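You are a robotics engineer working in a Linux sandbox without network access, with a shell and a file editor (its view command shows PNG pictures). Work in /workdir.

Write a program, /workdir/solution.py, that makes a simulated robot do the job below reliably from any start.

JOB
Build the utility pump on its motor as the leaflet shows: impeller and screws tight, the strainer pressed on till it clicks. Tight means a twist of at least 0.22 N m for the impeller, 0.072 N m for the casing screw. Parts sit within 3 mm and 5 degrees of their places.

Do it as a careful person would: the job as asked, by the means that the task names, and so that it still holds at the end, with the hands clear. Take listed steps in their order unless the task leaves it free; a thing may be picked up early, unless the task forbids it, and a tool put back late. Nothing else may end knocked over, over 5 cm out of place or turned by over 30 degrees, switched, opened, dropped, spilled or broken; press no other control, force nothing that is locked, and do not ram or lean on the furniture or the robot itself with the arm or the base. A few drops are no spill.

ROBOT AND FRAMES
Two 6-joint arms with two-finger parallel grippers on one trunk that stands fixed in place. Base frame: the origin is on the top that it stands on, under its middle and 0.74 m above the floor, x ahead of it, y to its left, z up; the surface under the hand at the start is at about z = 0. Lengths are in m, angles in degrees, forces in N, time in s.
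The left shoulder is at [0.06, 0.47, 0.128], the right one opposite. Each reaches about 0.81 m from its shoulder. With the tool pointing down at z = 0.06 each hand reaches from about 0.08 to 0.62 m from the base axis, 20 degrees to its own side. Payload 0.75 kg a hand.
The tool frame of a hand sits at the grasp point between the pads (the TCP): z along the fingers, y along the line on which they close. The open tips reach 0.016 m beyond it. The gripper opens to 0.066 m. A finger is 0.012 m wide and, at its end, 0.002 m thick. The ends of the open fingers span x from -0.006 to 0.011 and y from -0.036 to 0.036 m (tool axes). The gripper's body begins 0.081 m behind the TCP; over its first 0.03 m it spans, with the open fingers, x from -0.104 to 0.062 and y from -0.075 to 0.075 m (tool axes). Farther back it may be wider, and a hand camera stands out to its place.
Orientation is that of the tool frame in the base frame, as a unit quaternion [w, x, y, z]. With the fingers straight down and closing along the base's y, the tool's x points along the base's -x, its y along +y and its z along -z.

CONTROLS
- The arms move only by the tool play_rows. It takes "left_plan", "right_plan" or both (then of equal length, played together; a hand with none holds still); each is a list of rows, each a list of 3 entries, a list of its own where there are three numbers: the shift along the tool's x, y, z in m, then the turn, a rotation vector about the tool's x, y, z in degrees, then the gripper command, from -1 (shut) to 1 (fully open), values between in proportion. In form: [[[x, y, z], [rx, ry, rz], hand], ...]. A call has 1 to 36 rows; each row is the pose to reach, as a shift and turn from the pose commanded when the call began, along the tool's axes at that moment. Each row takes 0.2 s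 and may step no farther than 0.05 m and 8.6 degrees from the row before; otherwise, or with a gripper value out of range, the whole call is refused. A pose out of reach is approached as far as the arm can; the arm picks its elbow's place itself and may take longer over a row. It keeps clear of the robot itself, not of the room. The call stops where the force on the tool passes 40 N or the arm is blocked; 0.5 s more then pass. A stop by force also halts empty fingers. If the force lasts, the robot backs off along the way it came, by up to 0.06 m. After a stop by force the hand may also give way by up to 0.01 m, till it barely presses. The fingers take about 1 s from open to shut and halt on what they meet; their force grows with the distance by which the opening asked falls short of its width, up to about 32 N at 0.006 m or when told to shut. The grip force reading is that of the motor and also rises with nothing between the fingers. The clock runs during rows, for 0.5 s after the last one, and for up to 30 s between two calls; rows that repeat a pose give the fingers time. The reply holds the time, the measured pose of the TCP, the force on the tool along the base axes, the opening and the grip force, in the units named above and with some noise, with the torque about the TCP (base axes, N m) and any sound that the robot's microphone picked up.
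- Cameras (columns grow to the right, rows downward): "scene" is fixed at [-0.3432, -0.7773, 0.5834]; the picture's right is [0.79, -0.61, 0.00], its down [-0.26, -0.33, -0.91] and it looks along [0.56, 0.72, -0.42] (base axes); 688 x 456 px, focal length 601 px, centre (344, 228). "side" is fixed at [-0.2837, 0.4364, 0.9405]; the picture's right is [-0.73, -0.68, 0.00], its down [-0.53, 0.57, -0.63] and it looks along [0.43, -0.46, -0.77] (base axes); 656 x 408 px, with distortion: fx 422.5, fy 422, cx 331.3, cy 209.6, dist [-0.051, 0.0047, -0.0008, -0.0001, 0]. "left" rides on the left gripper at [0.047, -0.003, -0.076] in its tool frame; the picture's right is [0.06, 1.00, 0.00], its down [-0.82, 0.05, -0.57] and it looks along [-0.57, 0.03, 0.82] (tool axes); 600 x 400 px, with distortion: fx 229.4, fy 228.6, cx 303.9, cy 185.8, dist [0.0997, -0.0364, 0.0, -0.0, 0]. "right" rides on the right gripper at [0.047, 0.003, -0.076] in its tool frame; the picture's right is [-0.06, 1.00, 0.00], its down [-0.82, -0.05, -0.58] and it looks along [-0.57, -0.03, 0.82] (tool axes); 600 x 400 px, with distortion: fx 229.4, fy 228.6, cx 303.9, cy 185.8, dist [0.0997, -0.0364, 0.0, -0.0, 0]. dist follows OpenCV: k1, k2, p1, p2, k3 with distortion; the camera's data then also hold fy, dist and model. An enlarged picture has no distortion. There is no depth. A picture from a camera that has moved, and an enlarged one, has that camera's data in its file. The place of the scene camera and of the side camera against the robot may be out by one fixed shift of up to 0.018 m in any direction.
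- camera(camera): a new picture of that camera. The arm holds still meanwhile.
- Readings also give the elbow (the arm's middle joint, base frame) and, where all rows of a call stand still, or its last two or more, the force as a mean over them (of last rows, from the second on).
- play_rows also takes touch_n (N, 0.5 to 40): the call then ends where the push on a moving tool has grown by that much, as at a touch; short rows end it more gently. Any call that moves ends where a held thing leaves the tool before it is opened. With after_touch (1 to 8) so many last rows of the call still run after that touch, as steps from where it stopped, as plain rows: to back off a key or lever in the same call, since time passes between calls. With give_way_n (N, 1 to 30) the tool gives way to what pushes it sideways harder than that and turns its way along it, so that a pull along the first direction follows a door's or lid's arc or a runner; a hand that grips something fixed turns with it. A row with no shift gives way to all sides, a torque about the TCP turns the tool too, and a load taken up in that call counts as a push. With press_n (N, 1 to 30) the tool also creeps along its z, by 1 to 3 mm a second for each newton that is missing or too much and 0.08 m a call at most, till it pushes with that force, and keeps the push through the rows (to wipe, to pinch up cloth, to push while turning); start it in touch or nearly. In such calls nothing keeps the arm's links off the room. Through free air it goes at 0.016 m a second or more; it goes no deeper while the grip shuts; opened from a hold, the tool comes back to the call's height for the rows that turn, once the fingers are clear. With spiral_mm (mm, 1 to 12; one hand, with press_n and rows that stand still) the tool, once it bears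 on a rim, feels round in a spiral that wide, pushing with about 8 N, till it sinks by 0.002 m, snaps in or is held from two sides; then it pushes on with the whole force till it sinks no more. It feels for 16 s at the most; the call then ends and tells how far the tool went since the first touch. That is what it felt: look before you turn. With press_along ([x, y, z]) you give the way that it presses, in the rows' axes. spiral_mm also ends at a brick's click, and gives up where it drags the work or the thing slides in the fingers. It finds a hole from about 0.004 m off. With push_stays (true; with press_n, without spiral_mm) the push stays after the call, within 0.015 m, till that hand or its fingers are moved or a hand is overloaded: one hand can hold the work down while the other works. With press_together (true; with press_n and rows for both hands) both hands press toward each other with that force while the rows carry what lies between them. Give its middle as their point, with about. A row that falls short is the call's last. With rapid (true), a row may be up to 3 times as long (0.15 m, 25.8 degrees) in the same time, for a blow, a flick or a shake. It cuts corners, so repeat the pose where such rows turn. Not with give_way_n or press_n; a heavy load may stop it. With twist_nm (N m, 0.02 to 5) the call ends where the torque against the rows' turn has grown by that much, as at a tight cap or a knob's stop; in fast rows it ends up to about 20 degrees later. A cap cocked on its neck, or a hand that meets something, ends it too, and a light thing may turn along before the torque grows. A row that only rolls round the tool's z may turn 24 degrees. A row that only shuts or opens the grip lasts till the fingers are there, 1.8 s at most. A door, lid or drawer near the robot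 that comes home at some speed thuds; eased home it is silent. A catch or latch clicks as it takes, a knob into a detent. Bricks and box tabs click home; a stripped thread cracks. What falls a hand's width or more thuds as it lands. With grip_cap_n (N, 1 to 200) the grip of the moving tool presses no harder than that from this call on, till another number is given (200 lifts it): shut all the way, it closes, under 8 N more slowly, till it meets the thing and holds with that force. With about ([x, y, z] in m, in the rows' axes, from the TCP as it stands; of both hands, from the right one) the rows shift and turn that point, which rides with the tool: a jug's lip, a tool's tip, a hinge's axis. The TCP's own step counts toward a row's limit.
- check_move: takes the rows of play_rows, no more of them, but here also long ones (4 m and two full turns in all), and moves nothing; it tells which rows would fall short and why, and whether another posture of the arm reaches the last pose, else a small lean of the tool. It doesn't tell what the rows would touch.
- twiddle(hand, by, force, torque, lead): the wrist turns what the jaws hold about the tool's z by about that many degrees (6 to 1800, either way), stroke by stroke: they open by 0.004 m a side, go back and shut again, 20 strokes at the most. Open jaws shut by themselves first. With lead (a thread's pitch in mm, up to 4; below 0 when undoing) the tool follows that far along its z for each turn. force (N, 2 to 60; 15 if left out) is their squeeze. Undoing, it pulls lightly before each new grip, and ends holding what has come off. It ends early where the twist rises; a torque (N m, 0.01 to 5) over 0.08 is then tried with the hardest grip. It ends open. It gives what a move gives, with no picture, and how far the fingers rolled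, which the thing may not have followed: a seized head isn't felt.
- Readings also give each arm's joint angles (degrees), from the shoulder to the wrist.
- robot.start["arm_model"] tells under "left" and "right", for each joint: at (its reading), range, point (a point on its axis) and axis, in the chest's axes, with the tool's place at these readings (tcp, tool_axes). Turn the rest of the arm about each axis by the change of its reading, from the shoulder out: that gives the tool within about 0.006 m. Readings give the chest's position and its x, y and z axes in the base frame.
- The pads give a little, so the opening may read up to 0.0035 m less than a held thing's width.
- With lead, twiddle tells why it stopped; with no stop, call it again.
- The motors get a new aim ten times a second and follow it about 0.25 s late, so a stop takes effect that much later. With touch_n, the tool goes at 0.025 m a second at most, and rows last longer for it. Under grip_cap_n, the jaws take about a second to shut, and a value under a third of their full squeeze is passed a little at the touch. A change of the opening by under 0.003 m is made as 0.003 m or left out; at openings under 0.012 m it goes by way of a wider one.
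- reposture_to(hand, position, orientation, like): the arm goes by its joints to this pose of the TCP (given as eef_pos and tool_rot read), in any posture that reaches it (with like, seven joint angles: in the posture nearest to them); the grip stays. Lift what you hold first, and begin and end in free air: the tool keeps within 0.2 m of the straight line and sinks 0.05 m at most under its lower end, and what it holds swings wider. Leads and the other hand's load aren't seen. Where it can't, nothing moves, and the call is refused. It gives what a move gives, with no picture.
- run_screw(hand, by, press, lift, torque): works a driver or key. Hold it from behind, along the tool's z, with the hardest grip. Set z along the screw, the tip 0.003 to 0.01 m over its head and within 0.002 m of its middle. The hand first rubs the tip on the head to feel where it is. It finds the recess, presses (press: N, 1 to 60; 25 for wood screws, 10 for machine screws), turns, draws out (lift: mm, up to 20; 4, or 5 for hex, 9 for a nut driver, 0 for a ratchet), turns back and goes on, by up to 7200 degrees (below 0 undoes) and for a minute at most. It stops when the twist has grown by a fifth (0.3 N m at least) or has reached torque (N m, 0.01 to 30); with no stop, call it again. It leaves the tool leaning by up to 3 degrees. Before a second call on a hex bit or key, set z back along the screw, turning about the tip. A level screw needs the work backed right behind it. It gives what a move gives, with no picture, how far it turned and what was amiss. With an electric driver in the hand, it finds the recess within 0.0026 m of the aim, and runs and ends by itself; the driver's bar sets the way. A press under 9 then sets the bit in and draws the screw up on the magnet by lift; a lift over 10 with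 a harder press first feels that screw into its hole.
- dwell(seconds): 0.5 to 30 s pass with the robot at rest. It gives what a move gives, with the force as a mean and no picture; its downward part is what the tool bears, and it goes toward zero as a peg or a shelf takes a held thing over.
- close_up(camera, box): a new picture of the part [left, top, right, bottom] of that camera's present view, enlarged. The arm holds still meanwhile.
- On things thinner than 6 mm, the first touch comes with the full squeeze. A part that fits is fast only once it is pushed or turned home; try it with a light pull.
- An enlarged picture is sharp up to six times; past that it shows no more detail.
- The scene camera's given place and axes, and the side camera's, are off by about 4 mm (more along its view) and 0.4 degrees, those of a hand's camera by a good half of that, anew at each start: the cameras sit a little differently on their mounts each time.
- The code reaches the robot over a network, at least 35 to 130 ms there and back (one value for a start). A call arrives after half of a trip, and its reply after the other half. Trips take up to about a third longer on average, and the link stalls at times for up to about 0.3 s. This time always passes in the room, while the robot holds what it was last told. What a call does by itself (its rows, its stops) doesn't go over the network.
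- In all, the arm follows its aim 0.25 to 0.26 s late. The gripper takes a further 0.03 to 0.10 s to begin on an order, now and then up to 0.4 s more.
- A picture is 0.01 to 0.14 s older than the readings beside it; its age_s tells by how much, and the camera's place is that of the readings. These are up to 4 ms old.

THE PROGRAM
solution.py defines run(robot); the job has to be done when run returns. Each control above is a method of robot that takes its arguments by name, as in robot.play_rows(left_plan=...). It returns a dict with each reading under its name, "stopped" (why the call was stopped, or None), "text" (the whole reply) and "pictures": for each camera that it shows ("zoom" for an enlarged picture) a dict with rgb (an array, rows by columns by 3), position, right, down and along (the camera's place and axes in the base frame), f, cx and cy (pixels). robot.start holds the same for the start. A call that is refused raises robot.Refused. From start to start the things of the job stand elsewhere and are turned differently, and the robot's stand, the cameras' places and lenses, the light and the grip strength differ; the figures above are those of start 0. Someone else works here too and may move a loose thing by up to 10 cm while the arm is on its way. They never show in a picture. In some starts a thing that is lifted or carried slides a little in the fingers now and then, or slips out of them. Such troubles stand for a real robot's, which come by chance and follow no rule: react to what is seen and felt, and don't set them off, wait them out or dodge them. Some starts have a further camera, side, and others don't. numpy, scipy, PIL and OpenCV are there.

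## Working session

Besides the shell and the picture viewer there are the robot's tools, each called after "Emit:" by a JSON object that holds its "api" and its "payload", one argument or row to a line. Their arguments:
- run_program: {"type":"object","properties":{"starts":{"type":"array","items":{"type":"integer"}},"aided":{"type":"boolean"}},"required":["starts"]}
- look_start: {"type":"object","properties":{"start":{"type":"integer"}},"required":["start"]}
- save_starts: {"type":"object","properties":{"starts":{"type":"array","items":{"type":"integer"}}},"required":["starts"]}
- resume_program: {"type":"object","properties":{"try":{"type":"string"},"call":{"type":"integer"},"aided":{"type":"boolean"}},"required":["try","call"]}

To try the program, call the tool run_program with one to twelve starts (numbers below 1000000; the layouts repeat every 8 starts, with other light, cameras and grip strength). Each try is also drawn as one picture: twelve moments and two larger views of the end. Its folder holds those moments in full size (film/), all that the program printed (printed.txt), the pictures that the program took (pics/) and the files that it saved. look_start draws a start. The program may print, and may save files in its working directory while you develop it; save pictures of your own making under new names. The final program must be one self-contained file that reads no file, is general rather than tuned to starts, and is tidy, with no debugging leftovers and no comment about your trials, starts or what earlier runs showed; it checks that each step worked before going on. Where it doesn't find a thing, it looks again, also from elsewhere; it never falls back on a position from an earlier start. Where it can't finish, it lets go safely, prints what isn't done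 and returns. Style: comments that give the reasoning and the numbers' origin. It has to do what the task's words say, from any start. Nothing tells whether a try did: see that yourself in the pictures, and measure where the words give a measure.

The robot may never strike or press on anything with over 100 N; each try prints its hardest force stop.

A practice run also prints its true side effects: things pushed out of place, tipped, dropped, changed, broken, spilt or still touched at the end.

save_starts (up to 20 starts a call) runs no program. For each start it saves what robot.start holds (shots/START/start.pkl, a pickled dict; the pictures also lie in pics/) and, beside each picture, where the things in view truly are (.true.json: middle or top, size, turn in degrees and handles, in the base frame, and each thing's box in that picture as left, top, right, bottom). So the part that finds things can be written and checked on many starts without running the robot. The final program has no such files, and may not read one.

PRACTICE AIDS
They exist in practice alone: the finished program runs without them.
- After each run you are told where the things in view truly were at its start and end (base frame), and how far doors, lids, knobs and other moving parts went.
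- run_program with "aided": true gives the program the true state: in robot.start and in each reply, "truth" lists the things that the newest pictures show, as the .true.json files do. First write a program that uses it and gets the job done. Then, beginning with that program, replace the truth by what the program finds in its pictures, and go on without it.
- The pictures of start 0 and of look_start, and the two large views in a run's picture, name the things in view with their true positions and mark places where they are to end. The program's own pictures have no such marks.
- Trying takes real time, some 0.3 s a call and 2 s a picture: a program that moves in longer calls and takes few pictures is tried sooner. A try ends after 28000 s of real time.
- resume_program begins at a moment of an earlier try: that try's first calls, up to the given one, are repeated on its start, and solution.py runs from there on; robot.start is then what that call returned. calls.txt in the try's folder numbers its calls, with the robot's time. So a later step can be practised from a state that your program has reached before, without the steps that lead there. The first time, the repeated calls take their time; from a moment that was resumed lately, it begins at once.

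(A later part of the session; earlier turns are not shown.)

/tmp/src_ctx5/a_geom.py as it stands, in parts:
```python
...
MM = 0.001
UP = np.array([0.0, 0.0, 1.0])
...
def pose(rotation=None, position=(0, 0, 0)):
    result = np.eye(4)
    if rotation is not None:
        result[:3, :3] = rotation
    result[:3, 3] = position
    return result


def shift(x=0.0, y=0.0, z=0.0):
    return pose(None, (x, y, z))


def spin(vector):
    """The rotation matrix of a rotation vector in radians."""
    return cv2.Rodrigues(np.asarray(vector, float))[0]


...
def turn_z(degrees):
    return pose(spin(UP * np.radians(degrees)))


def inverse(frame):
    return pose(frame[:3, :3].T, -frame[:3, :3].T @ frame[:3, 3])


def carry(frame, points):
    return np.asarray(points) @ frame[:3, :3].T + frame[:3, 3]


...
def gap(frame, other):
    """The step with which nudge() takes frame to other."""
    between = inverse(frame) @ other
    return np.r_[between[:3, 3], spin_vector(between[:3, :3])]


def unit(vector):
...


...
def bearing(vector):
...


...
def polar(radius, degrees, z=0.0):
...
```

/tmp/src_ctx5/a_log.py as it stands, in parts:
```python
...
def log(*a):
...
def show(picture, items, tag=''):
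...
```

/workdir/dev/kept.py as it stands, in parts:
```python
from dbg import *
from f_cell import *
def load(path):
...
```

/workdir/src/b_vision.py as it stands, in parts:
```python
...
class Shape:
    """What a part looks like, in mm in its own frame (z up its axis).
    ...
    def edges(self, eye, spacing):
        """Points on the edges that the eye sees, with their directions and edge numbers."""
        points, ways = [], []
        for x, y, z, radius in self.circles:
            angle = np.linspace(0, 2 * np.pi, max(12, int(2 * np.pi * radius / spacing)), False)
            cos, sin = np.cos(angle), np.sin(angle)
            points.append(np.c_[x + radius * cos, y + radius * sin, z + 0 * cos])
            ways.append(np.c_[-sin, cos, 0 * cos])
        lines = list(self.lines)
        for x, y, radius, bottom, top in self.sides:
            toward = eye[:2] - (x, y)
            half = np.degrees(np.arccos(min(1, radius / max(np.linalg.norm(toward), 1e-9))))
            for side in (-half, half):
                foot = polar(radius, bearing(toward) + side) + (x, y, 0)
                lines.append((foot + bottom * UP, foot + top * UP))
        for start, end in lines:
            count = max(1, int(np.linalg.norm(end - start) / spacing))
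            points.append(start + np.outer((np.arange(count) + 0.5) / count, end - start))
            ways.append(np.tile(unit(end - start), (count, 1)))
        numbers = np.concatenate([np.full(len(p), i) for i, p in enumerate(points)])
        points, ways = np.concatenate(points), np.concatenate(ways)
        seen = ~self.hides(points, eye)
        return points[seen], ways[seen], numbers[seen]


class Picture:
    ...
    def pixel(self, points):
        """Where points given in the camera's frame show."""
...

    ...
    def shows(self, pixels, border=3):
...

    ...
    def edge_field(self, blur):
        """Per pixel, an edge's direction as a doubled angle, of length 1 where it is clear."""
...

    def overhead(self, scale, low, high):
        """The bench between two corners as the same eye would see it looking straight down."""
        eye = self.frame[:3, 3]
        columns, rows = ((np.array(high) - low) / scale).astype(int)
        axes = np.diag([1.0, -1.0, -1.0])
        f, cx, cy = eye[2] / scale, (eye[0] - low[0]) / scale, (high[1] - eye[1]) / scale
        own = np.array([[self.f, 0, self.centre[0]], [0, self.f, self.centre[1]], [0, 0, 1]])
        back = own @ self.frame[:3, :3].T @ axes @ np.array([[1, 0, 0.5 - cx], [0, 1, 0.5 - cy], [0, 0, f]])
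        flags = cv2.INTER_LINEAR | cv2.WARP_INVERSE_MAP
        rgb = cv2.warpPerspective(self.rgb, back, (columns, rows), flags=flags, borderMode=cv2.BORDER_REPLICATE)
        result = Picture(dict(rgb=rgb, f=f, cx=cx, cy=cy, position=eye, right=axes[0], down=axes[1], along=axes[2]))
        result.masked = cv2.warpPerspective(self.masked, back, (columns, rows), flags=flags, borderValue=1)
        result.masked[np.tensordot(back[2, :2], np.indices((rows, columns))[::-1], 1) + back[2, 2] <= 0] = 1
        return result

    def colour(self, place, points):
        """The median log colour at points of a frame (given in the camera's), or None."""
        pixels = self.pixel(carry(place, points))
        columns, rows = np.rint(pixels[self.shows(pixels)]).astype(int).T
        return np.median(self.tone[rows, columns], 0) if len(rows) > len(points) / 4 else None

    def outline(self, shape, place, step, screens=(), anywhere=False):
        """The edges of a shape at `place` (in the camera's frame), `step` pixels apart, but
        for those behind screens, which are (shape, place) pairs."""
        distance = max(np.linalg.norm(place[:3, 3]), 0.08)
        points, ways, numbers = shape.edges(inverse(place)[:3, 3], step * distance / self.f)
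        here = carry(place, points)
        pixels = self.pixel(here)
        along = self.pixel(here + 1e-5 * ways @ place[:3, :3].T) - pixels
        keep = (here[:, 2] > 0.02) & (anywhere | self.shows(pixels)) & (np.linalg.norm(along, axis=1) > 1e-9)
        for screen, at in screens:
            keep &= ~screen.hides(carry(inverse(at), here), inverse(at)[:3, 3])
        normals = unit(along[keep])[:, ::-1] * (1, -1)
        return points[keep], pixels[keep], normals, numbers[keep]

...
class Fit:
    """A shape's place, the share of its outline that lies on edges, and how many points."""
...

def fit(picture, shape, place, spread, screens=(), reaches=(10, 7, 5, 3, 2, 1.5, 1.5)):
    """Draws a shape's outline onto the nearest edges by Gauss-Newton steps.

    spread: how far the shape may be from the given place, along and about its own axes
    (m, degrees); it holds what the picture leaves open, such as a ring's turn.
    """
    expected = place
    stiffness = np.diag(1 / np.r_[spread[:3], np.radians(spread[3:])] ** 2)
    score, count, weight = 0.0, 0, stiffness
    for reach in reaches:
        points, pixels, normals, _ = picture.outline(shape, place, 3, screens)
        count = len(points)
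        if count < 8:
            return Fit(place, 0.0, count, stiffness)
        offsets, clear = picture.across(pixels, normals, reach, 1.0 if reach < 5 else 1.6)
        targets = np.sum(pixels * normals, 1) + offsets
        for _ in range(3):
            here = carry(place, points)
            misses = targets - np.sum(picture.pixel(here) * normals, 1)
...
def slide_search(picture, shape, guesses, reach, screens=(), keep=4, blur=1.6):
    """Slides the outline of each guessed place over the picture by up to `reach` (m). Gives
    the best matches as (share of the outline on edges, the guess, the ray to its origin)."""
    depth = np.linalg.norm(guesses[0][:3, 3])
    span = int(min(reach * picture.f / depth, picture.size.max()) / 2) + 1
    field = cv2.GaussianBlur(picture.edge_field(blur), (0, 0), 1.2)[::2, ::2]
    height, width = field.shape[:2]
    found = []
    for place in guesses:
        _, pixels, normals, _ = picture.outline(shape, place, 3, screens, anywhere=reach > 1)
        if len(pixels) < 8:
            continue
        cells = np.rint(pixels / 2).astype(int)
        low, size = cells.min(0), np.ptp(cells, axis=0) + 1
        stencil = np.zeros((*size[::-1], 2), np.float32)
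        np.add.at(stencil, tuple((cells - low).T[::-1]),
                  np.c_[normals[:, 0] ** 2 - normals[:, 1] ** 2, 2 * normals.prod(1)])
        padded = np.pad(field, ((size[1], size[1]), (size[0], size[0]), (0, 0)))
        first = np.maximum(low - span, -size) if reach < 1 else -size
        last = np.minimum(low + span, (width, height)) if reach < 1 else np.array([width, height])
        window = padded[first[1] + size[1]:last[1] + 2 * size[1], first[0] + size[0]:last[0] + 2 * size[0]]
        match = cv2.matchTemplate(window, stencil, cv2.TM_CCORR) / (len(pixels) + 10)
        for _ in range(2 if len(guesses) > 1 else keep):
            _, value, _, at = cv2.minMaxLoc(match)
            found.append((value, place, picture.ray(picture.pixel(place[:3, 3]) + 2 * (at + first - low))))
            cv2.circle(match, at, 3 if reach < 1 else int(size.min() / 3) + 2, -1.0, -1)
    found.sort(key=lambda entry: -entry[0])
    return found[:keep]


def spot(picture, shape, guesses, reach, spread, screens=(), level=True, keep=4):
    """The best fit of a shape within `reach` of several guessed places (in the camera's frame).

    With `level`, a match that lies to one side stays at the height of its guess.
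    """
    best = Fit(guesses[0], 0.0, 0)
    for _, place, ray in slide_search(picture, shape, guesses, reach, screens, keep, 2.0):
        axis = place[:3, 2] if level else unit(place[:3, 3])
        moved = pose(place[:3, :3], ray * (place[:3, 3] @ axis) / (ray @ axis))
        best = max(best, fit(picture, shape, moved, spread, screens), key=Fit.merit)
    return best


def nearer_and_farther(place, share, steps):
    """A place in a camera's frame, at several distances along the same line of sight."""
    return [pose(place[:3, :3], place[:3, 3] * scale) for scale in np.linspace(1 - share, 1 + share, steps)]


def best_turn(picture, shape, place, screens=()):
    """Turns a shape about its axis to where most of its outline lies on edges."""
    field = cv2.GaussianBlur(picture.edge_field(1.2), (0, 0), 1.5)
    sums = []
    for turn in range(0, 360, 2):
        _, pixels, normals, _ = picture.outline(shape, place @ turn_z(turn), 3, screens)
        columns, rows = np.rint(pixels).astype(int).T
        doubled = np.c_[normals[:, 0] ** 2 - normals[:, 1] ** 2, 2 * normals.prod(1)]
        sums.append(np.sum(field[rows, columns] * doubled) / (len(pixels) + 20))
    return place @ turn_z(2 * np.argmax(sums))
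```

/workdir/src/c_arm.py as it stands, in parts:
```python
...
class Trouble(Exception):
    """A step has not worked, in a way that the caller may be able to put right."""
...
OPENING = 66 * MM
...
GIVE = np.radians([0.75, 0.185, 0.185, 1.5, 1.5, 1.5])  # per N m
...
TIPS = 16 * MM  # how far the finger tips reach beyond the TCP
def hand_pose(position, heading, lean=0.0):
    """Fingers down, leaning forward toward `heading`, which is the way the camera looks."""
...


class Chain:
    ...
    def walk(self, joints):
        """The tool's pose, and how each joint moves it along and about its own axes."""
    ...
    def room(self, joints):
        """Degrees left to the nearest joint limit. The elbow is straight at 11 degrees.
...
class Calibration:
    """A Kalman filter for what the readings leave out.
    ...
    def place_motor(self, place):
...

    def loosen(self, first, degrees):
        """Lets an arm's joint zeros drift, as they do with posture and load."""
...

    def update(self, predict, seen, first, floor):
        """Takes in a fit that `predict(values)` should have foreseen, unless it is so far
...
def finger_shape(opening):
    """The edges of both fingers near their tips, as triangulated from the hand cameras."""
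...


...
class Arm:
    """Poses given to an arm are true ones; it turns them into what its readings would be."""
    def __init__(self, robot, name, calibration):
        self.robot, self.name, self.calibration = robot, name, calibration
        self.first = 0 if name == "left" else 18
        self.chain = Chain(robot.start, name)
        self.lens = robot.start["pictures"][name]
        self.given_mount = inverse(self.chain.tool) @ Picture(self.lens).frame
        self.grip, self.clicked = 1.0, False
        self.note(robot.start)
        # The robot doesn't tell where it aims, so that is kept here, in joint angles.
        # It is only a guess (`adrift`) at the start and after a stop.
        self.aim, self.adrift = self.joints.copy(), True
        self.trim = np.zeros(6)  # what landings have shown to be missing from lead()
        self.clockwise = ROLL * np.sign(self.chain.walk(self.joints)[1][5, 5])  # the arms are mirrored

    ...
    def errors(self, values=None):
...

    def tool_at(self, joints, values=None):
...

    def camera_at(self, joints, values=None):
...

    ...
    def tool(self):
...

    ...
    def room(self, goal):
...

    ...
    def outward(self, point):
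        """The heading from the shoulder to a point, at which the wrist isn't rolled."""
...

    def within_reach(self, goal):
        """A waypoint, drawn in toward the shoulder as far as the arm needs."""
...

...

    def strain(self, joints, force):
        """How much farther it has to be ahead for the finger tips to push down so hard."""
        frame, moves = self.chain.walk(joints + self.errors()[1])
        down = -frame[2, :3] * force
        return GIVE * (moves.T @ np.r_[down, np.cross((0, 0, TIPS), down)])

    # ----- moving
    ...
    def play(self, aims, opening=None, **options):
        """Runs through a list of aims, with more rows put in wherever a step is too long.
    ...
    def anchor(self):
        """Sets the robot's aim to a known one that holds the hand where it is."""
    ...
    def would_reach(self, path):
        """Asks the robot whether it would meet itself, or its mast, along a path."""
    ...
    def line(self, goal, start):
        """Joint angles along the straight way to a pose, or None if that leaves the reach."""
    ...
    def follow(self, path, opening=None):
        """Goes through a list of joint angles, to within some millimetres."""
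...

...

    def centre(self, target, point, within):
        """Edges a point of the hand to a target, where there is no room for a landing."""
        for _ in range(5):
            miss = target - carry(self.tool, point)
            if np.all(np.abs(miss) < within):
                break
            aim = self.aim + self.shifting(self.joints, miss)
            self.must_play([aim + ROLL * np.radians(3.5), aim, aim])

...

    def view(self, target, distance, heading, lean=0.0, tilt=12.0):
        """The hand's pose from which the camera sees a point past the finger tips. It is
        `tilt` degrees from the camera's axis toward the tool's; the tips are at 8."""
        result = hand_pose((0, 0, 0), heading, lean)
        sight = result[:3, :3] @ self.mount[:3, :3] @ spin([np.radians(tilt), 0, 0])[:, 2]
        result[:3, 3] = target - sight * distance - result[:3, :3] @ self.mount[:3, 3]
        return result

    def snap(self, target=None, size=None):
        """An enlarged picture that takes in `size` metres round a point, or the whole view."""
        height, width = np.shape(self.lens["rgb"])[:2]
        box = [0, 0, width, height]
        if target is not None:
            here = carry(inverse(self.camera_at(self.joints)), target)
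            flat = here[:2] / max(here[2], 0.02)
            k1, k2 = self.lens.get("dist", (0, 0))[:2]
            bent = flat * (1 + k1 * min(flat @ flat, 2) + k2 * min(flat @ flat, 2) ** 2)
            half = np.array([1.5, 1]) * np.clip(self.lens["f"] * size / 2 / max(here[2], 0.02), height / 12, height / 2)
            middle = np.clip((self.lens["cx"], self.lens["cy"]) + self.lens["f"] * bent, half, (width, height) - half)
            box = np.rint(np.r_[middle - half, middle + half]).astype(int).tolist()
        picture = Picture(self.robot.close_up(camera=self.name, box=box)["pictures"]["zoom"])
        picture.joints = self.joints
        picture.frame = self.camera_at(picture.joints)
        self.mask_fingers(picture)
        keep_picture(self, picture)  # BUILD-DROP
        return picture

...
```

```bash
cd /workdir; python3 - <<'E'
import re
p='src/b_vision.py'; s=open(p).read()
s=s.replace('''def nearer_and_farther(place, share, steps):
    """A place in a camera's frame, at several distances along the same line of sight."""
    return [pose(place[:3, :3], place[:3, 3] * scale) for scale in np.linspace(1 - share, 1 + share, steps)]


def best_turn(picture, shape, place, screens=()):
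    """Turns a shape about its axis to where most of its outline lies on edges."""
    field = cv2.GaussianBlur(picture.edge_field(1.2), (0, 0), 1.5)
    sums = []
    for turn in range(0, 360, 2):
        _, pixels, normals, _ = picture.outline(shape, place @ turn_z(turn), 3, screens)
''','''def best_turn(picture, shape, place):
    """Turns a shape about its axis to where most of its outline lies on edges."""
    field = cv2.GaussianBlur(picture.edge_field(1.2), (0, 0), 1.5)
    sums = []
    for turn in range(0, 360, 2):
        _, pixels, normals = picture.outline(shape, inverse(picture.frame) @ place @ turn_z(turn))
''')
old=s[s.index('def spot('):s.index('def best_turn(')]
s=s.replace(old,'''def leeway(sideways, up, tilt, turn=0.1):
    """A spread for fit(), from mm and degrees."""
    return sideways * MM, sideways * MM, up * MM, tilt, tilt, turn


def locate(picture, shape, guesses, reach, spread, screens=(), level=True):
    """The best fit of a shape within `reach` of some guessed places, all in the base frame.

    With `level`, a match that lies to one side stays at the height of its guess. With a
    reach of 0, the first guess is only refined.
    """
    eye = inverse(picture.frame)
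    starts, screens = [eye @ guess for guess in guesses], [(screen, eye @ at) for screen, at in screens]
    best = fit(picture, shape, starts[0], spread, screens)
    for _, place, ray in slide_search(picture, shape, starts, reach, screens, 4, 2.0) if reach else ():
        axis = place[:3, 2] if level else unit(place[:3, 3])
        moved = pose(place[:3, :3], ray * (place[:3, 3] @ axis) / (ray @ axis))
        best = max(best, fit(picture, shape, moved, spread, screens), key=Fit.merit)
    show(picture, [(shape, best.place, screens)], "%.2f %d" % (best.score, best.count))  # BUILD-DROP
    best.place = picture.frame @ best.place
    log("    locate %.2f %d" % (best.score, best.count), gap(guesses[0], best.place)[:3] / MM, np.degrees(gap(guesses[0], best.place)[3:]))  # BUILD-DROP
    return best


def nearer_and_farther(picture, place, share):
    """A place at several distances along the camera's line of sight, 2 % apart."""
    sight = place[:3, 3] - picture.frame[:3, 3]
    return [shift(*sight * more) @ place for more in sorted(np.arange(-share, share + 0.01, 0.02), key=abs)]


''')
# edge numbers are not used any more
s=s.replace('''        """Points on the edges that the eye sees, with their directions and edge numbers."""''','''        """Points on the edges that the eye sees, with their directions."""''')
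s=s.replace('''        numbers = np.concatenate([np.full(len(p), i) for i, p in enumerate(points)])
''','')
s=s.replace('return points[seen], ways[seen], numbers[seen]','return points[seen], ways[seen]')
s=s.replace('''    def outline(self, shape, place, step, screens=(), anywhere=False):
        """The edges of a shape at `place` (in the camera's frame), `step` pixels apart, but
        for those behind screens, which are (shape, place) pairs."""''','''    def outline(self, shape, place, screens=(), anywhere=False):
        """Points 3 pixels apart on the edges of a shape at `place` (in the camera's frame),
        but for those behind screens, which are (shape, place) pairs."""''')
s=s.replace('points, ways, numbers = shape.edges(inverse(place)[:3, 3], step * distance / self.f)','points, ways = shape.edges(inverse(place)[:3, 3], 3 * distance / self.f)')
s=s.replace('return points[keep], pixels[keep], normals, numbers[keep]','return points[keep], pixels[keep], normals')
s=s.replace('points, pixels, normals, _ = picture.outline(shape, place, 3, screens)','points, pixels, normals = picture.outline(shape, place, screens)')
s=s.replace('_, pixels, normals, _ = picture.outline(shape, place, 3, screens, anywhere=reach > 1)','_, pixels, normals = picture.outline(shape, place, screens, anywhere=reach > 1)')
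s=s.replace('def fit(picture, shape, place, spread, screens=(), reaches=(10, 7, 5, 3, 2, 1.5, 1.5)):','def fit(picture, shape, place, spread, screens=()):')
s=s.replace('    for reach in reaches:\n','    for reach in (10, 7, 5, 3, 2, 1.5, 1.5):  # in pixels\n')
open(p,'w').write(s)
E
cat dev/dbg.py; grep -n "outline(" -r src dev/dbg.py
```

```text
import sys; sys.path[:0]=['/workdir/src','/workdir/dev']
import numpy as np, cv2, pickle, json, glob, time
from sheet import sheet
np.set_printoptions(precision=2,suppress=True,linewidth=200)
def draw(pic,items,scale=1,gamma=0.7,flip=False):
    im=(255*(pic.rgb/255.)**gamma).astype(np.uint8)
    im[pic.masked>0]=im[pic.masked>0]//2+np.array([0,0,60],np.uint8)
    if scale!=1: im=cv2.resize(im,None,fx=scale,fy=scale,interpolation=cv2.INTER_CUBIC)
    im=np.ascontiguousarray(im)
    for it in items:
        shape,place=it[:2]; screens=it[2] if len(it)>2 else ()
        pts,px,n,num=pic.outline(shape,place,5,screens)
        if not len(px): continue
        off,cl=pic.across(px,n,2,1.0)
        for p,o,c in zip(px,off,cl):
            col=(0,255,0) if abs(o)<1 and c>0.4 else (255,0,0)
            u,v=np.rint((p+0.5)*scale-0.5).astype(int)
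            im[max(v-(scale>1),0):v+1,max(u-(scale>1),0):u+1]=col
            if scale==1: im[v:v+2,u:u+2]=col
    return im[::-1,::-1] if flip else im
def load_pic(path):
    d=json.load(open(path.replace('.png','.json'))); d['rgb']=cv2.imread(path)[...,::-1].copy(); return d
src/b_vision.py:143:    def outline(self, shape, place, screens=(), anywhere=False):
src/b_vision.py:198:        points, pixels, normals = picture.outline(shape, place, screens)
src/b_vision.py:228:        _, pixels, normals = picture.outline(shape, place, screens, anywhere=reach > 1)
src/b_vision.py:284:        _, pixels, normals = picture.outline(shape, inverse(picture.frame) @ place @ turn_z(turn))
src/f_cell.py:154:            _, pixels, normals, _ = picture.outline(MOTOR_EARS, place @ turn_z(turn), 3)
dev/dbg.py:12:        pts,px,n,num=pic.outline(shape,place,5,screens)
```

```bash
cd /workdir; sed -i 's/pts,px,n,num=pic.outline(shape,place,5,screens)/pts,px,n=[v[::2] for v in pic.outline(shape,place,screens)]/' dev/dbg.py
cat > src/d_parts.py <<'E'
from c_arm import *  # BUILD-DROP


# ---------------------------------------------------------------------------------------
# The parts, in mm. Their sizes were measured by fitting these shapes to close pictures
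# taken from several sides. Each frame has its origin in the middle of the part's foot.
# ---------------------------------------------------------------------------------------

class Part:
    """A thing on the bench: how to know it, and how much room it takes.

    outline, top  its edges as they show from straight above, and their height
    face, tint    a ring (radius, z) on it, and a test of that ring's colour against the bench's
    turns         the turns worth trying, for a part that isn't round
    key           edges that tell the turn of a part that is nearly round
    rests         how high its foot stands above the bench
    stands_in     what holds it upright there
    bulk          the radius that takes in all that sticks out of it
    view          the middle (z) and size of a picture that takes it in
    """

    def __init__(self, name, shape, radius, height, outline=None, top=None, face=(0, 0), tint=None,
                 turns=(0,), key=None, rests=0, stands_in=None, bulk=None, view=None):
        self.name, self.shape, self.outline, self.tint = name, shape, outline, tint
        self.turns, self.key, self.stands_in = turns, key, stands_in
        self.radius, self.height, self.rests = radius * MM, height * MM, rests * MM
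        self.top, self.bulk = (top or height) * MM, (bulk or radius) * MM
        self.middle, self.size = np.array(view or (height / 2, 2.4 * radius + 13)) * MM
        self.face = np.array([polar(face[0], degrees, face[1]) for degrees in range(0, 360, 10)]) * MM
        self.around = np.array([polar(radius * 1.2 + 12, degrees, -rests) for degrees in range(0, 360, 10)]) * MM

    def looks_right(self, picture, place):
        """Tests how much brighter, redder and yellower than the bench it is, in log units."""
        own, bench = picture.colour(place, self.face), picture.colour(place, self.around)
        if own is None or bench is None:
            return False
        red, green, blue = own - bench
        return self.tint is None or self.tint(green, red - green, green - blue)


def round_shape(circles, tubes=(), sides=()):
    """A shape about one axis, from (z, radius), (inner, outer, bottom, top) and (radius, bottom, top)."""
    return Shape(tubes=[(0, 0, *row) for row in tubes], circles=[(0, 0, *row) for row in circles],
                 sides=[(0, 0, *row) for row in sides])


def rings(*radii):
    return round_shape([(0, radius) for radius in radii])


def block_shape(length, width, top):
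    corners = [(length / 2 * a, width / 2 * b) for a, b in ((1, 1), (-1, 1), (-1, -1), (1, -1))]
    rims = [((*corners[i - 1], z), (*corners[i], z)) for i in range(4) for z in (0, top)]
    return Shape(boxes=[(-length / 2, length / 2, -width / 2, width / 2, 0, top)],
                 lines=rims + [((*corner, 0), (*corner, top)) for corner in corners])


def vanes(z):
    """The top edges of the impeller's eight vanes, from their bearings at six radii."""
    radii = (10.2, 13.25, 16.3, 19.35, 22.4, 26.5)
    edges = ((12.2, 19.6, 27.7, 36.2, 44.9, 56.7), (-6.8, 5.0, 15.9, 26.3, 36.5, 49.9))
    return Shape(lines=[[polar(radii[i], edge[i] + turn, z) for i in (piece, piece + 1)]
                        for turn in range(0, 360, 45) for edge in edges for piece in range(5)])


def handle_ring(z, half):
    """A section of the driver's handle: a superellipse of power 2.7, a little wider along y."""
    turns = np.radians(np.arange(7.5, 370, 15))
    circle = np.c_[np.cos(turns), np.sin(turns)]
    points = np.c_[half * np.sign(circle) * np.abs(circle) ** (2 / 2.71) * (0.939, 1), z + 0 * turns]
    return Shape(lines=np.stack([points[:-1], points[1:]], 1))


def is_black(bright, red, yellow):
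    return bright < -0.3 and abs(red) < 0.25


# The motor's origin is on top of its flange, with x toward the back ear. The ears aren't
# evenly spaced, so the casing fits in one way only.
EARS = [polar(60, degrees)[:2] for degrees in (0, 125, -125)]
MOTOR_EARS = Shape(tubes=[(*ear, 0, 7.1, -14, 0) for ear in EARS] + [(0, 0, 0, 54.5, -14.2, 0)],
                   circles=[(*ear, z, r) for ear in EARS for z, r in ((-0.1, 7.1), (-0.6, 2.7))],
                   sides=[(*ear, 7.1, -14, 0) for ear in EARS])
MOTOR_BODY = round_shape(
    [(0, 54.45), (-14.2, 54.45), (8.95, 39.35), (8.95, 41.4), (27.5, 3), (1.9, 15.35), (1.9, 12.05)],
    [(39.35, 43.5, 0, 6), (39.35, 41.4, 0, 8.95), (0, 4, 0, 27.5), (12.05, 15.35, 0, 1.9), (0, 54.5, -14.2, 0)],
    [(4, 1, 20), (54.45, -14.2, 0)])
MOTOR = Part("motor", MOTOR_BODY + MOTOR_EARS, 54.5, 27.5, rings(54.5, 40.4), 4, (28, 0), key=MOTOR_EARS, rests=100)

SEAT = Part("seal seat", round_shape([(10, 10.83), (10, 5.33), (9.2, 4.5), (0.3, 11)],
                                     [(4.5, 11, 0, 9.2), (5.33, 10.83, 0, 10)], [(11, 1, 9)]),
            11, 10, rings(11, 5), face=(8, 10), tint=lambda bright, red, yellow: bright > 0.1 and abs(red) < 0.2)

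SEAL = Part("shaft seal", round_shape([(11, 9.39), (11, 5.22), (10.2, 4.38), (0.3, 9.5)],
                                      [(4.38, 9.5, 0, 10.2), (5.22, 9.39, 0, 11)], [(9.5, 1, 10)]),
            9.5, 11, rings(9.5), face=(7.3, 11), tint=is_black)

IMPELLER = Part("impeller", vanes(10.85) + round_shape([(0, 28), (1.75, 28), (11.25, 7.5), (11.25, 4.3)],
                                                       [(0, 28, 0, 1.75), (4.3, 7.5, 0, 11.7), (22, 23, 0, 8)]),
                28, 12, vanes(0), 10.85, (17, 6), lambda bright, red, yellow: yellow > 0.05 and red < 0.25,
                turns=range(0, 45, 5), view=(6, 72))

# The gasket is round, so its turn is taken to be that of the two rails that it lies on.
RAILS = Shape(lines=[((-54.6, y, 0), (54.6, y, 0)) for y in (-29.7, -22, 22, 29.7)])
GASKET = Part("gasket", round_shape([(z, r) for z in (0, 3.6) for r in (43.4, 49)], [(43.4, 49, 0, 3.6)]),
              49, 3.6, rings(43.4, 49), 3, (46.2, 3), lambda bright, red, yellow: red > 0.3, key=RAILS, rests=14)

CASING_EARS = Shape(tubes=[(*ear, 0, 7.4, 0, 35.2) for ear in EARS] + [(0, 0, 0, 50, 0, 35.6)],
                    circles=[(*ear, z, r) for ear in EARS for z, r in ((35.2, 7.4), (35.2, 2.84), (0, 7.4))],
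                    sides=[(*ear, 7.4, 0, 35.2) for ear in EARS])
OUTLET = Shape(tubes=[(*polar(r, -55)[:2], 0, 14, 6, 33) for r in (52, 62, 72)])
CASING = Part("casing", CASING_EARS + OUTLET + round_shape(
    [(35.3, 50), (0, 50), (49.5, 13.9), (49.5, 18.8), (35.7, 18.8)], [(13.9, 18.8, 35.6, 49.5)],
    [(50, 0, 35.6), (18.8, 35.6, 49.5)]),
    50, 50, rings(50), 35.6, (35, 35.6), is_black, key=CASING_EARS, bulk=80, view=(28, 140))
# The top of one of the casing's ears, with the chamfer that leads into its hole.
EAR_TOP = round_shape([(0, 7.5), (0, 3.8), (-0.9, 2.88)], [(3.8, 7.5, -50, 0), (2.88, 7.5, -50, -0.9)], [(7.5, -30, 0)])

STRAINER = Part("strainer", round_shape([(0, 26), (24, 25.1), (22.5, 26), (7, 26)],
                                        [(0, 26, 0, 22.5), (0, 25.1, 0, 24)], [(26, 0, 22.5)]),
                26, 24, rings(25.5), face=(15, 24), tint=lambda bright, red, yellow: max(abs(red), abs(yellow)) < 0.15)

HOLDER_HOLES = (-40, 0, 40)
HOLDER = Part("screw holder", block_shape(125, 40, 24) + Shape(circles=[(x, 0, 24, 3) for x in HOLDER_HOLES]),
              62, 24, block_shape(125, 40, 0.01), face=(14, 24), tint=lambda bright, red, yellow: abs(red) < 0.2,
              turns=range(0, 180, 5), view=(24, 130))
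SHANK = 45 * MM
SCREW = Part("screw", round_shape([(45, 4.5), (47.8, 4.5), (49.1, 3.6), (49.1, 2.88), (0.3, 2.53)],
                                  [(0, 2.53, 0, 45), (0, 4.5, 45, 47.8), (0, 3.6, 47.8, 49.1)],
                                  [(2.53, 1, 45), (4.5, 45, 47.8)]),
             4.5, 49.1, rests=4, stands_in=HOLDER, view=(27, 40))

STAND = Part("driver's stand", block_shape(60, 60, 36) + round_shape([(36, 3.74)]), 42, 36, turns=range(0, 90, 5))
# The driver's handle shows where its colours meet and at its collar. Its bit is a
# four-pointed star whose blades lie square to the handle's flats.
STAR = [polar(1.0 if corner % 2 else 2.65, 45 * corner, 1.3) for corner in range(9)]
DRIVER = Part("screwdriver", handle_ring(89.25, 16.83) + handle_ring(57.1, 13.15) + handle_ring(48.07, 14.02)
              + Shape(lines=list(zip(STAR, STAR[1:])))
              + round_shape([(15.4, 3)], [(0, 15.6, 70, 88), (0, 14.5, 89.5, 93), (0, 11, 93, 97), (0, 13.6, 63, 70),
                                          (0, 12, 50, 63), (0, 13, 46.5, 47.5), (0, 2.9, 12, 44)], [(3, 4, 42)]),
              17, 99, handle_ring(0, 17), 90, (8, 96), lambda bright, red, yellow: yellow > 0.45,
              turns=range(0, 180, 10), rests=5, stands_in=STAND, view=(42, 65))
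E
python3 - <<'E'
p='/workdir/src/b_vision.py'; s=open(p).read()
s=s.replace('''        """The median log colour at points of a frame (given in the camera's), or None."""
        pixels = self.pixel(carry(place, points))''','''        """The median log colour at some points of a place, or None if few of them show."""
        pixels = self.pixel(carry(inverse(self.frame) @ place, points))''')
s=s.replace('''    def overhead(self, scale, low, high):
        """The bench between two corners as the same eye would see it looking straight down."""
        eye = self.frame[:3, 3]
''','''    def overhead(self, scale, low, high):
        """The bench between two corners as the same eye would see it looking straight down."""
        eye = self.frame[:3, 3]
        low, high = np.maximum(low, eye[:2] - 1.2 * eye[2]), np.minimum(high, eye[:2] + 1.2 * eye[2])
''')
open(p,'w').write(s)
p='/workdir/src/c_arm.py'; s=open(p).read()
s=s.replace('''        self.grip, self.clicked = 1.0, False
''','''        self.grip, self.clicked = 1.0, False
        self.load = None
''')
s=s.replace('''    def strain(self, joints, force):
        """How much farther it has to be ahead for the finger tips to push down so hard."""
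        frame, moves = self.chain.walk(joints + self.errors()[1])
        down = -frame[2, :3] * force
        return GIVE * (moves.T @ np.r_[down, np.cross((0, 0, TIPS), down)])
''','''    def strain(self, joints, force, point):
        """How much farther it has to be ahead for a point of the hand to exert a force."""
        frame, moves = self.chain.walk(joints + self.errors()[1])
        own = force @ frame[:3, :3]
        return GIVE * (moves.T @ np.r_[own, np.cross(point, own)])
''')
s=s.replace('''    def centre(self, target, point, within):''','''    def glide(self, aim, rows, **options):
        """Changes the aim evenly over some rows, and gives the joints time to follow."""
        return self.play([self.aim + (aim - self.aim) * min(1, (i + 1) / rows) for i in range(rows + 1)], **options)

    def centre(self, target, point, within):''')
open(p,'w').write(s)
E
cat > src/e_cell.py <<'E'
from d_parts import *  # BUILD-DROP


# ---------------------------------------------------------------------------------------
# The work place: what is where, and how to get about in it
# ---------------------------------------------------------------------------------------

BENCH_LOW, BENCH_HIGH = (-0.22, -0.62), (0.5, 0.62)  # a little more than the arms reach
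# An outline in the right place has 0.5 to 0.9 of its length on edges, a wrong one under 0.3.
FAIR, SURE = 0.35, 0.5


class NoWay(Trouble):
    """An arm has not moved, as it would not have got there."""


def upright(place):
    return shift(*place[:3, 3]) @ turn_z(bearing(place[:3, 0]))


def apart(place, other):
    return float(np.linalg.norm((place - other)[:2, 3]))


def hand_points(opening):
    """Points on the hand's hull in the tool's frame. The body is the box that the robot's
    description gives; the fingers are (z, least x, most x, y beyond the pad)."""
    points = [(x, side * (opening / MM / 2 + y), z) for side in (1, -1)
              for z, low, high, out in ((16, -1, 9, 2), (-10, -11, 14, 14), (-30, -19, 17, 38), (-55, -25, 20, 42))
              for x in (low, high) for y in (0, out)]
    points += [(x, y, z) for x in (-104, -62, -20, 20, 62) for y in (-75, -38, 0, 38, 75) for z in (-81, -130)]
    return np.array(points) * MM


def candidates(overhead, part, keep=3):
    """Where a picture, turned to look straight down, has the part's outline and colour."""
    eye, height = overhead.frame[:3, 3], part.rests + part.top
    guesses = [inverse(overhead.frame) @ shift(*eye[:2], height) @ turn_z(turn) for turn in part.turns]
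    found = []
    for value, guess, ray in slide_search(overhead, part.outline, guesses, np.inf, keep=12):
        place = overhead.frame @ pose(guess[:3, :3], ray * (eye[2] - height)) @ shift(z=-part.top)
        if value > 0.12 and part.looks_right(overhead, place):
            if all(apart(place, other) > part.radius for other in found):
                found.append(place)
    return found[:keep]


class Cell:
    """Only one arm works at a time; the other is parked at its side of the bench."""

    def __init__(self, robot):
        self.calibration = Calibration()
        self.arms = [Arm(robot, name, self.calibration) for name in ("left", "right")]
        self.places = {}  # where each thing on the bench was last seen
        self.misses = []  # (part, place) where a close look showed nothing of it
        self.built = []  # (part, its pose in the motor's frame)

    @property
    def motor(self):
        return self.calibration.motor()

    # ----- getting about

    def obstacles(self, without=()):
        """What stands on the bench, as upright cylinders (x, y, radius, top)."""
        rows = []
        for part, place in self.places.items():
            if part is MOTOR:
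                # The motor, the jig's blocks and its plate, and what has been built so far.
                sizes = [(0.07, MOTOR.rests + MOTOR.height), (0.09, 0.055), (0.125, 0.014)]
                sizes += [(built.bulk, MOTOR.rests + at[2, 3] + built.height) for built, at in self.built]
                rows += [(*self.motor[:2, 3], *size) for size in sizes]
            elif part is HOLDER and part not in without:
                rows += [(*carry(place, (x * MM, 0, 0))[:2], 0.028, 0.056) for x in HOLDER_HOLES]
            elif part not in without:
                rows.append((*place[:2, 3], part.bulk, part.rests + part.height))
        return np.reshape(rows, (-1, 4))

    def clearance(self, arm, poses, opening=None, without=()):
        """The least distance from the hand and its load to anything on the bench."""
        points = hand_points(arm.opening if opening is None else opening)
        if arm.load:
            foot = [polar(arm.load.part.bulk, degrees) for degrees in range(0, 360, 30)]
            points = np.r_[points, carry(arm.load.held, foot)]
        points = np.concatenate([carry(place, points) for place in poses])
        rows = self.obstacles(without)
        beside = np.linalg.norm(points[:, None, :2] - rows[:, :2], axis=2) - rows[:, 2]
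        return float(np.min(np.maximum(beside, points[:, 2:] - rows[:, 3]), initial=1.0))

    def route(self, arm, goal, below):
        """The lowest way to a pose, straight or up, across and down, that keeps 15 mm from
        everything (or as much as its ends do). The robot must not meet itself on it, nor on
        a way `below` its end."""
        start = arm.tool
        first, last = (min(self.clearance(arm, [end]) - 2 * MM, 15 * MM) for end in (start, goal))

        def lifted(end, height):
            return arm.within_reach(shift(z=max(0, height - end[2, 3])) @ end)

        def ways():
            yield [(goal, max(first, last))]
            for height in np.arange(min(start[2, 3], goal[2, 3]) + 0.02, 0.33, 0.025):
                yield [(lifted(start, height), first), (lifted(goal, height), 15 * MM), (goal, last)]
            # The mast stands at the origin, so a detour ahead of it may be the only way.
            for ahead in (0.16, 0.24):
                corner = arm.within_reach(pose(goal[:3, :3], (ahead, (start[1, 3] + goal[1, 3]) / 2, 0.24)))
                yield [(lifted(start, 0.24), first), (corner, 15 * MM), (lifted(goal, 0.24), 15 * MM), (goal, last)]

        clear = 0
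        for way in ways():
            path = [arm.joints]
            for corner, needed in way:
                leg = arm.line(corner, path[-1])
                if leg is None or self.clearance(arm, [arm.tool_at(joints) for joints in leg]) < needed:
                    break
                path += leg
            else:
                clear += 1  # low ways that differ by a little would all meet the robot alike
                onward = arm.line(shift(z=-below) @ goal, path[-1]) or []
                if (clear % 3 == 1 or len(way) > 3) and arm.would_reach(path[1:] + onward):
                    return path[1:]
        return None

    def go(self, arm, goals, opening=None, below=0.0):
        """Goes to the first of several poses that it can get to."""
        if arm.adrift:
            arm.anchor()
        for goal in goals:
            if arm.room(goal) > 1 and self.clearance(arm, [goal], opening) > 4 * MM:
                path = self.route(arm, goal, below)
                if path:
                    return arm.follow(path, opening)
        raise NoWay(f"the {arm.name} arm finds no clear way")

    def park(self, arm):
        """Out of the other arm's way, and higher than anything on the bench."""
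        spot = hand_pose((0.26, 0.42 * arm.side, 0.28), 0)
        if apart(arm.tool, spot) > 0.03 or arm.tool[2, 3] < 0.25:
            self.go(arm, [spot])

    def travel(self, arm, goals, opening=None, below=0.0):
        for other in self.arms:
            if other is not arm:
                self.park(other)
        self.go(arm, goals, opening, below)

    def look_at(self, arm, point, distance, turn=0.0, lean=0.0):
        """Takes the open hand to where its camera has a clear view of a point."""
        heading = arm.outward(point) + turn
        self.travel(arm, [arm.view(point, distance, heading, lean + more) for more in (0, 10, 20, 30)], OPENING)

    def nearest_first(self, place):
        return sorted(self.arms, key=lambda arm: apart(place, shift(*arm.chain.shoulder)))

    # ----- calibrating

    def read_fingers(self, arm):
        """Measures how the camera sits on the hand from where the finger tips show."""
        picture = arm.snap(carry(arm.tool, (0, 0, 5 * MM)), 0.065)
        picture.masked[:] = 0
        seen = locate(picture, finger_shape(arm.opening), nearer_and_farther(picture, arm.tool, 0.1),
                      8 * MM, leeway(4, 4, 0.3, 0.3), level=False)
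        seen.place = inverse(picture.frame) @ seen.place
        floor = np.r_[[0.3 * MM] * 3, np.radians([1.0] * 3)]
        return seen.score > SURE and self.calibration.update(
            lambda values: inverse(arm.errors(values)[2]), seen, arm.first, floor)

    def screens(self, arm):
        """What may hide other things from a hand's camera: the parts built on, and its load."""
        built = [(part.shape, self.motor @ place) for part, place in self.built]
        return built + ([(arm.load.part.shape, arm.tool @ arm.load.held)] if arm.load else [])

    def read_motor(self, arm, reach=8 * MM, picture=None):
        """Corrects the calibration by a picture of the motor, if enough of that shows."""
        picture = picture or arm.snap(self.motor[:3, 3], 0.125)
        rough = reach > 10 * MM
        guesses = [place @ turn_z(turn) for turn in ((0, -4, 4, -8, 8) if rough else (0,))
                   for place in nearer_and_farther(picture, self.motor, 0.08 if rough else 0)]
        seen = locate(picture, MOTOR.shape, guesses, reach, leeway(20, 20, 5, 8) if rough else leeway(4, 4, 1, 1.5),
                      self.screens(arm), level=False)
        if seen.score < 0.4 or seen.count < 100:
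            return False
        seen.place = inverse(picture.frame) @ seen.place
        self.calibration.loosen(arm.first, 0.05)
        good = self.calibration.update(
            lambda values: inverse(arm.camera_at(arm.joints, values)) @ self.calibration.motor(values),
            seen, arm.first, np.r_[[0.15 * MM] * 3, np.radians([0.35, 0.35, 0.15])])
        picture.frame = arm.camera_at(arm.joints)
        return good

    def find_motor(self, arm):
        """Looks along the middle of the bench until the motor shows with all its ears."""
        for x, y in ((0.16, 0.05), (0.24, 0.1), (0.14, -0.06), (0.14, 0.18), (0.28, -0.04)):
            target = np.array([x, y, MOTOR.rests])
            self.look_at(arm, target, 0.29)
            for rough in candidates(arm.snap().overhead(1 * MM, BENCH_LOW, BENCH_HIGH), MOTOR, 2):
                if apart(rough, shift(*target)) > 0.2:
                    continue
                self.look_at(arm, rough[:3, 3], 0.28)
                picture = arm.snap(rough[:3, 3], 0.17)
                seen = locate(picture, MOTOR_BODY, nearer_and_farther(picture, rough, 0.08), 0.04,
                              leeway(20, 20, 5), level=False)
                seen = locate(picture, MOTOR.shape, [best_turn(picture, MOTOR.key, seen.place)], 0, leeway(20, 20, 5, 3))
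                if seen.score > 0.45:
                    self.calibration.place_motor(shift(z=MOTOR.rests - seen.place[2, 3]) @ seen.place)
                    self.places[MOTOR] = self.motor
                    if self.read_motor(arm, 0.03, picture):
                        return
        raise Trouble("the motor is nowhere to be seen")

    def calibrate(self, arm):
        """Views the motor from postures unlike enough to tell the joints' errors apart."""
        good = 0
        for distance, turn, lean in ((0.26, 0, 0), (0.24, -60, 0), (0.2, -30, 20), (0.24, 0, 30), (0.2, 30, 20),
                                     (0.24, 60, 0), (0.18, 0, 5), (0.24, 30, 0), (0.24, -30, 0), (0.28, 0, 15)):
            try:
                self.look_at(arm, self.motor[:3, 3], distance, turn, lean)
            except NoWay:
                continue
            good += self.read_motor(arm, 0.03 if good < 3 else 0.012)
            if good == 7:
                break
        log(arm.name, "errors", self.calibration.values[arm.first:arm.first + 18] * np.r_[[1e3] * 3, [57.3] * 9, [1e3] * 3, [57.3] * 3], "motor", self.calibration.values[36:] * [1e3, 1e3, 1e3, 57.3])  # BUILD-DROP
        if good < 4:
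            raise Trouble(f"the {arm.name} hand's camera can't make out the motor")

    # ----- finding the parts

    def identify(self, arm, part, rough):
        """Fits a part in a close picture of a rough place; the wrong colour halves its score."""
        picture = arm.snap(carry(rough, UP * part.middle), part.size + 0.03)
        guesses = [rough @ turn_z(turn) for turn in part.turns]
        if part is GASKET:  # someone may have moved it from its rails to the bench
            guesses.append(shift(z=-part.rests) @ rough)
        screens = [(part.stands_in.shape, shift(*rough[:2, 3]))] if part.stands_in else []
        spread = leeway(5, 3, 1.5 if part.stands_in else 0.5, 4)
        seen = locate(picture, part.shape, guesses, 0.02, spread, screens)
        if part.key:
            seen = locate(picture, part.shape, [best_turn(picture, part.key, seen.place)], 0, spread)
        seen.score *= 1.0 if part.looks_right(picture, seen.place) else 0.5
        log("identify", part.name, "%.2f" % seen.score, seen.count, seen.place[:3, 3] / MM, "%.0f" % bearing(seen.place[:3, 0]))  # BUILD-DROP
        return seen

    def viewpoints(self, near):
        """Hand poses to search from. The fingers leave a strip clear in the picture, 0.17 m
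        deep on the bench, so the hands look inward from steps of a little less than that."""
        if near is not None:
            for distance, turn in ((0.32, 0), (0.3, 60), (0.3, -60)):
                arm = self.nearest_first(near)[0]
                heading = arm.outward(near[:3, 3]) + turn
                yield arm, [arm.view(near[:3, 3], distance, heading, lean) for lean in (0, 15, 30)]
        for strips in (((0.17, 0.1), (0.17, 0.24), (0.2, 0.38), (0.25, 0.5)),
                       ((0.26, 0.44), (0.24, 0.31), (0.1, 0.17), (0.26, 0.03), (0.27, 0.6))):
            for arm in self.arms:
                for x, y in strips:
                    yield arm, [hand_pose((x, y * arm.side, z), -90 * arm.side, lean)
                                for z, lean in ((0.29, 0), (0.26, 0), (0.29, 15))]

    def search(self, parts, near=None):
        """Looks over the bench, first `near` a place, till it is sure of each part. Larger
        parts should come first, as smaller ones can be mistaken for a piece of them."""
        scores = dict.fromkeys(parts, FAIR)
        for arm, goals in self.viewpoints(near):
            wanted = [part for part in parts if scores[part] < SURE]
            if not wanted:
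                break
            try:
                self.travel(arm, goals, OPENING)
            except NoWay:
                continue
            overhead = arm.snap().overhead(1 * MM, BENCH_LOW, BENCH_HIGH)
            for part in wanted:
                for rough in candidates(overhead, part):
                    if scores[part] >= SURE or any(apart(rough, place) < min(other.radius, 0.03) + part.radius
                                                   for other, place in self.places.items()
                                                   if other not in (part, part.stands_in, SCREW)):
                        continue
                    seen = self.identify(arm, part, rough)
                    seen.score -= 0.15 * sum(apart(seen.place, place) < 0.02 for missed, place in self.misses if missed is part)
                    if seen.score > scores[part]:
                        scores[part], self.places[part] = seen.score, seen.place
E
rm src/e_find.py src/f_cell.py
python3 - <<'E'
p='/workdir/src/c_arm.py'; s=open(p).read()
s=s.replace('''        self.first = 0 if name == "left" else 18
''','''        self.side, self.first = (1, 0) if name == "left" else (-1, 18)  # its first value in the calibration
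''')
s=s.replace('''    def view(self, target, distance, heading, lean=0.0, tilt=12.0):
        """The hand's pose from which the camera sees a point past the finger tips. It is
        `tilt` degrees from the camera's axis toward the tool's; the tips are at 8."""''','''    def view(self, target, distance, heading, lean):
        """The hand's pose from which the camera sees a point past the finger tips: these
        are 8 degrees from the camera's axis, and the point is put at 17."""''')
s=s.replace('spin([np.radians(tilt), 0, 0])','spin([np.radians(17), 0, 0])')
s=s.replace('''        picture.joints = self.joints
        picture.frame = self.camera_at(picture.joints)
''','''        picture.joints = self.joints  # BUILD-DROP
        picture.frame = self.camera_at(self.joints)
''')
open(p,'w').write(s)
E
sed -i 's/from f_cell import/from e_cell import/' dev/kept.py
```

```text
(no output)
```

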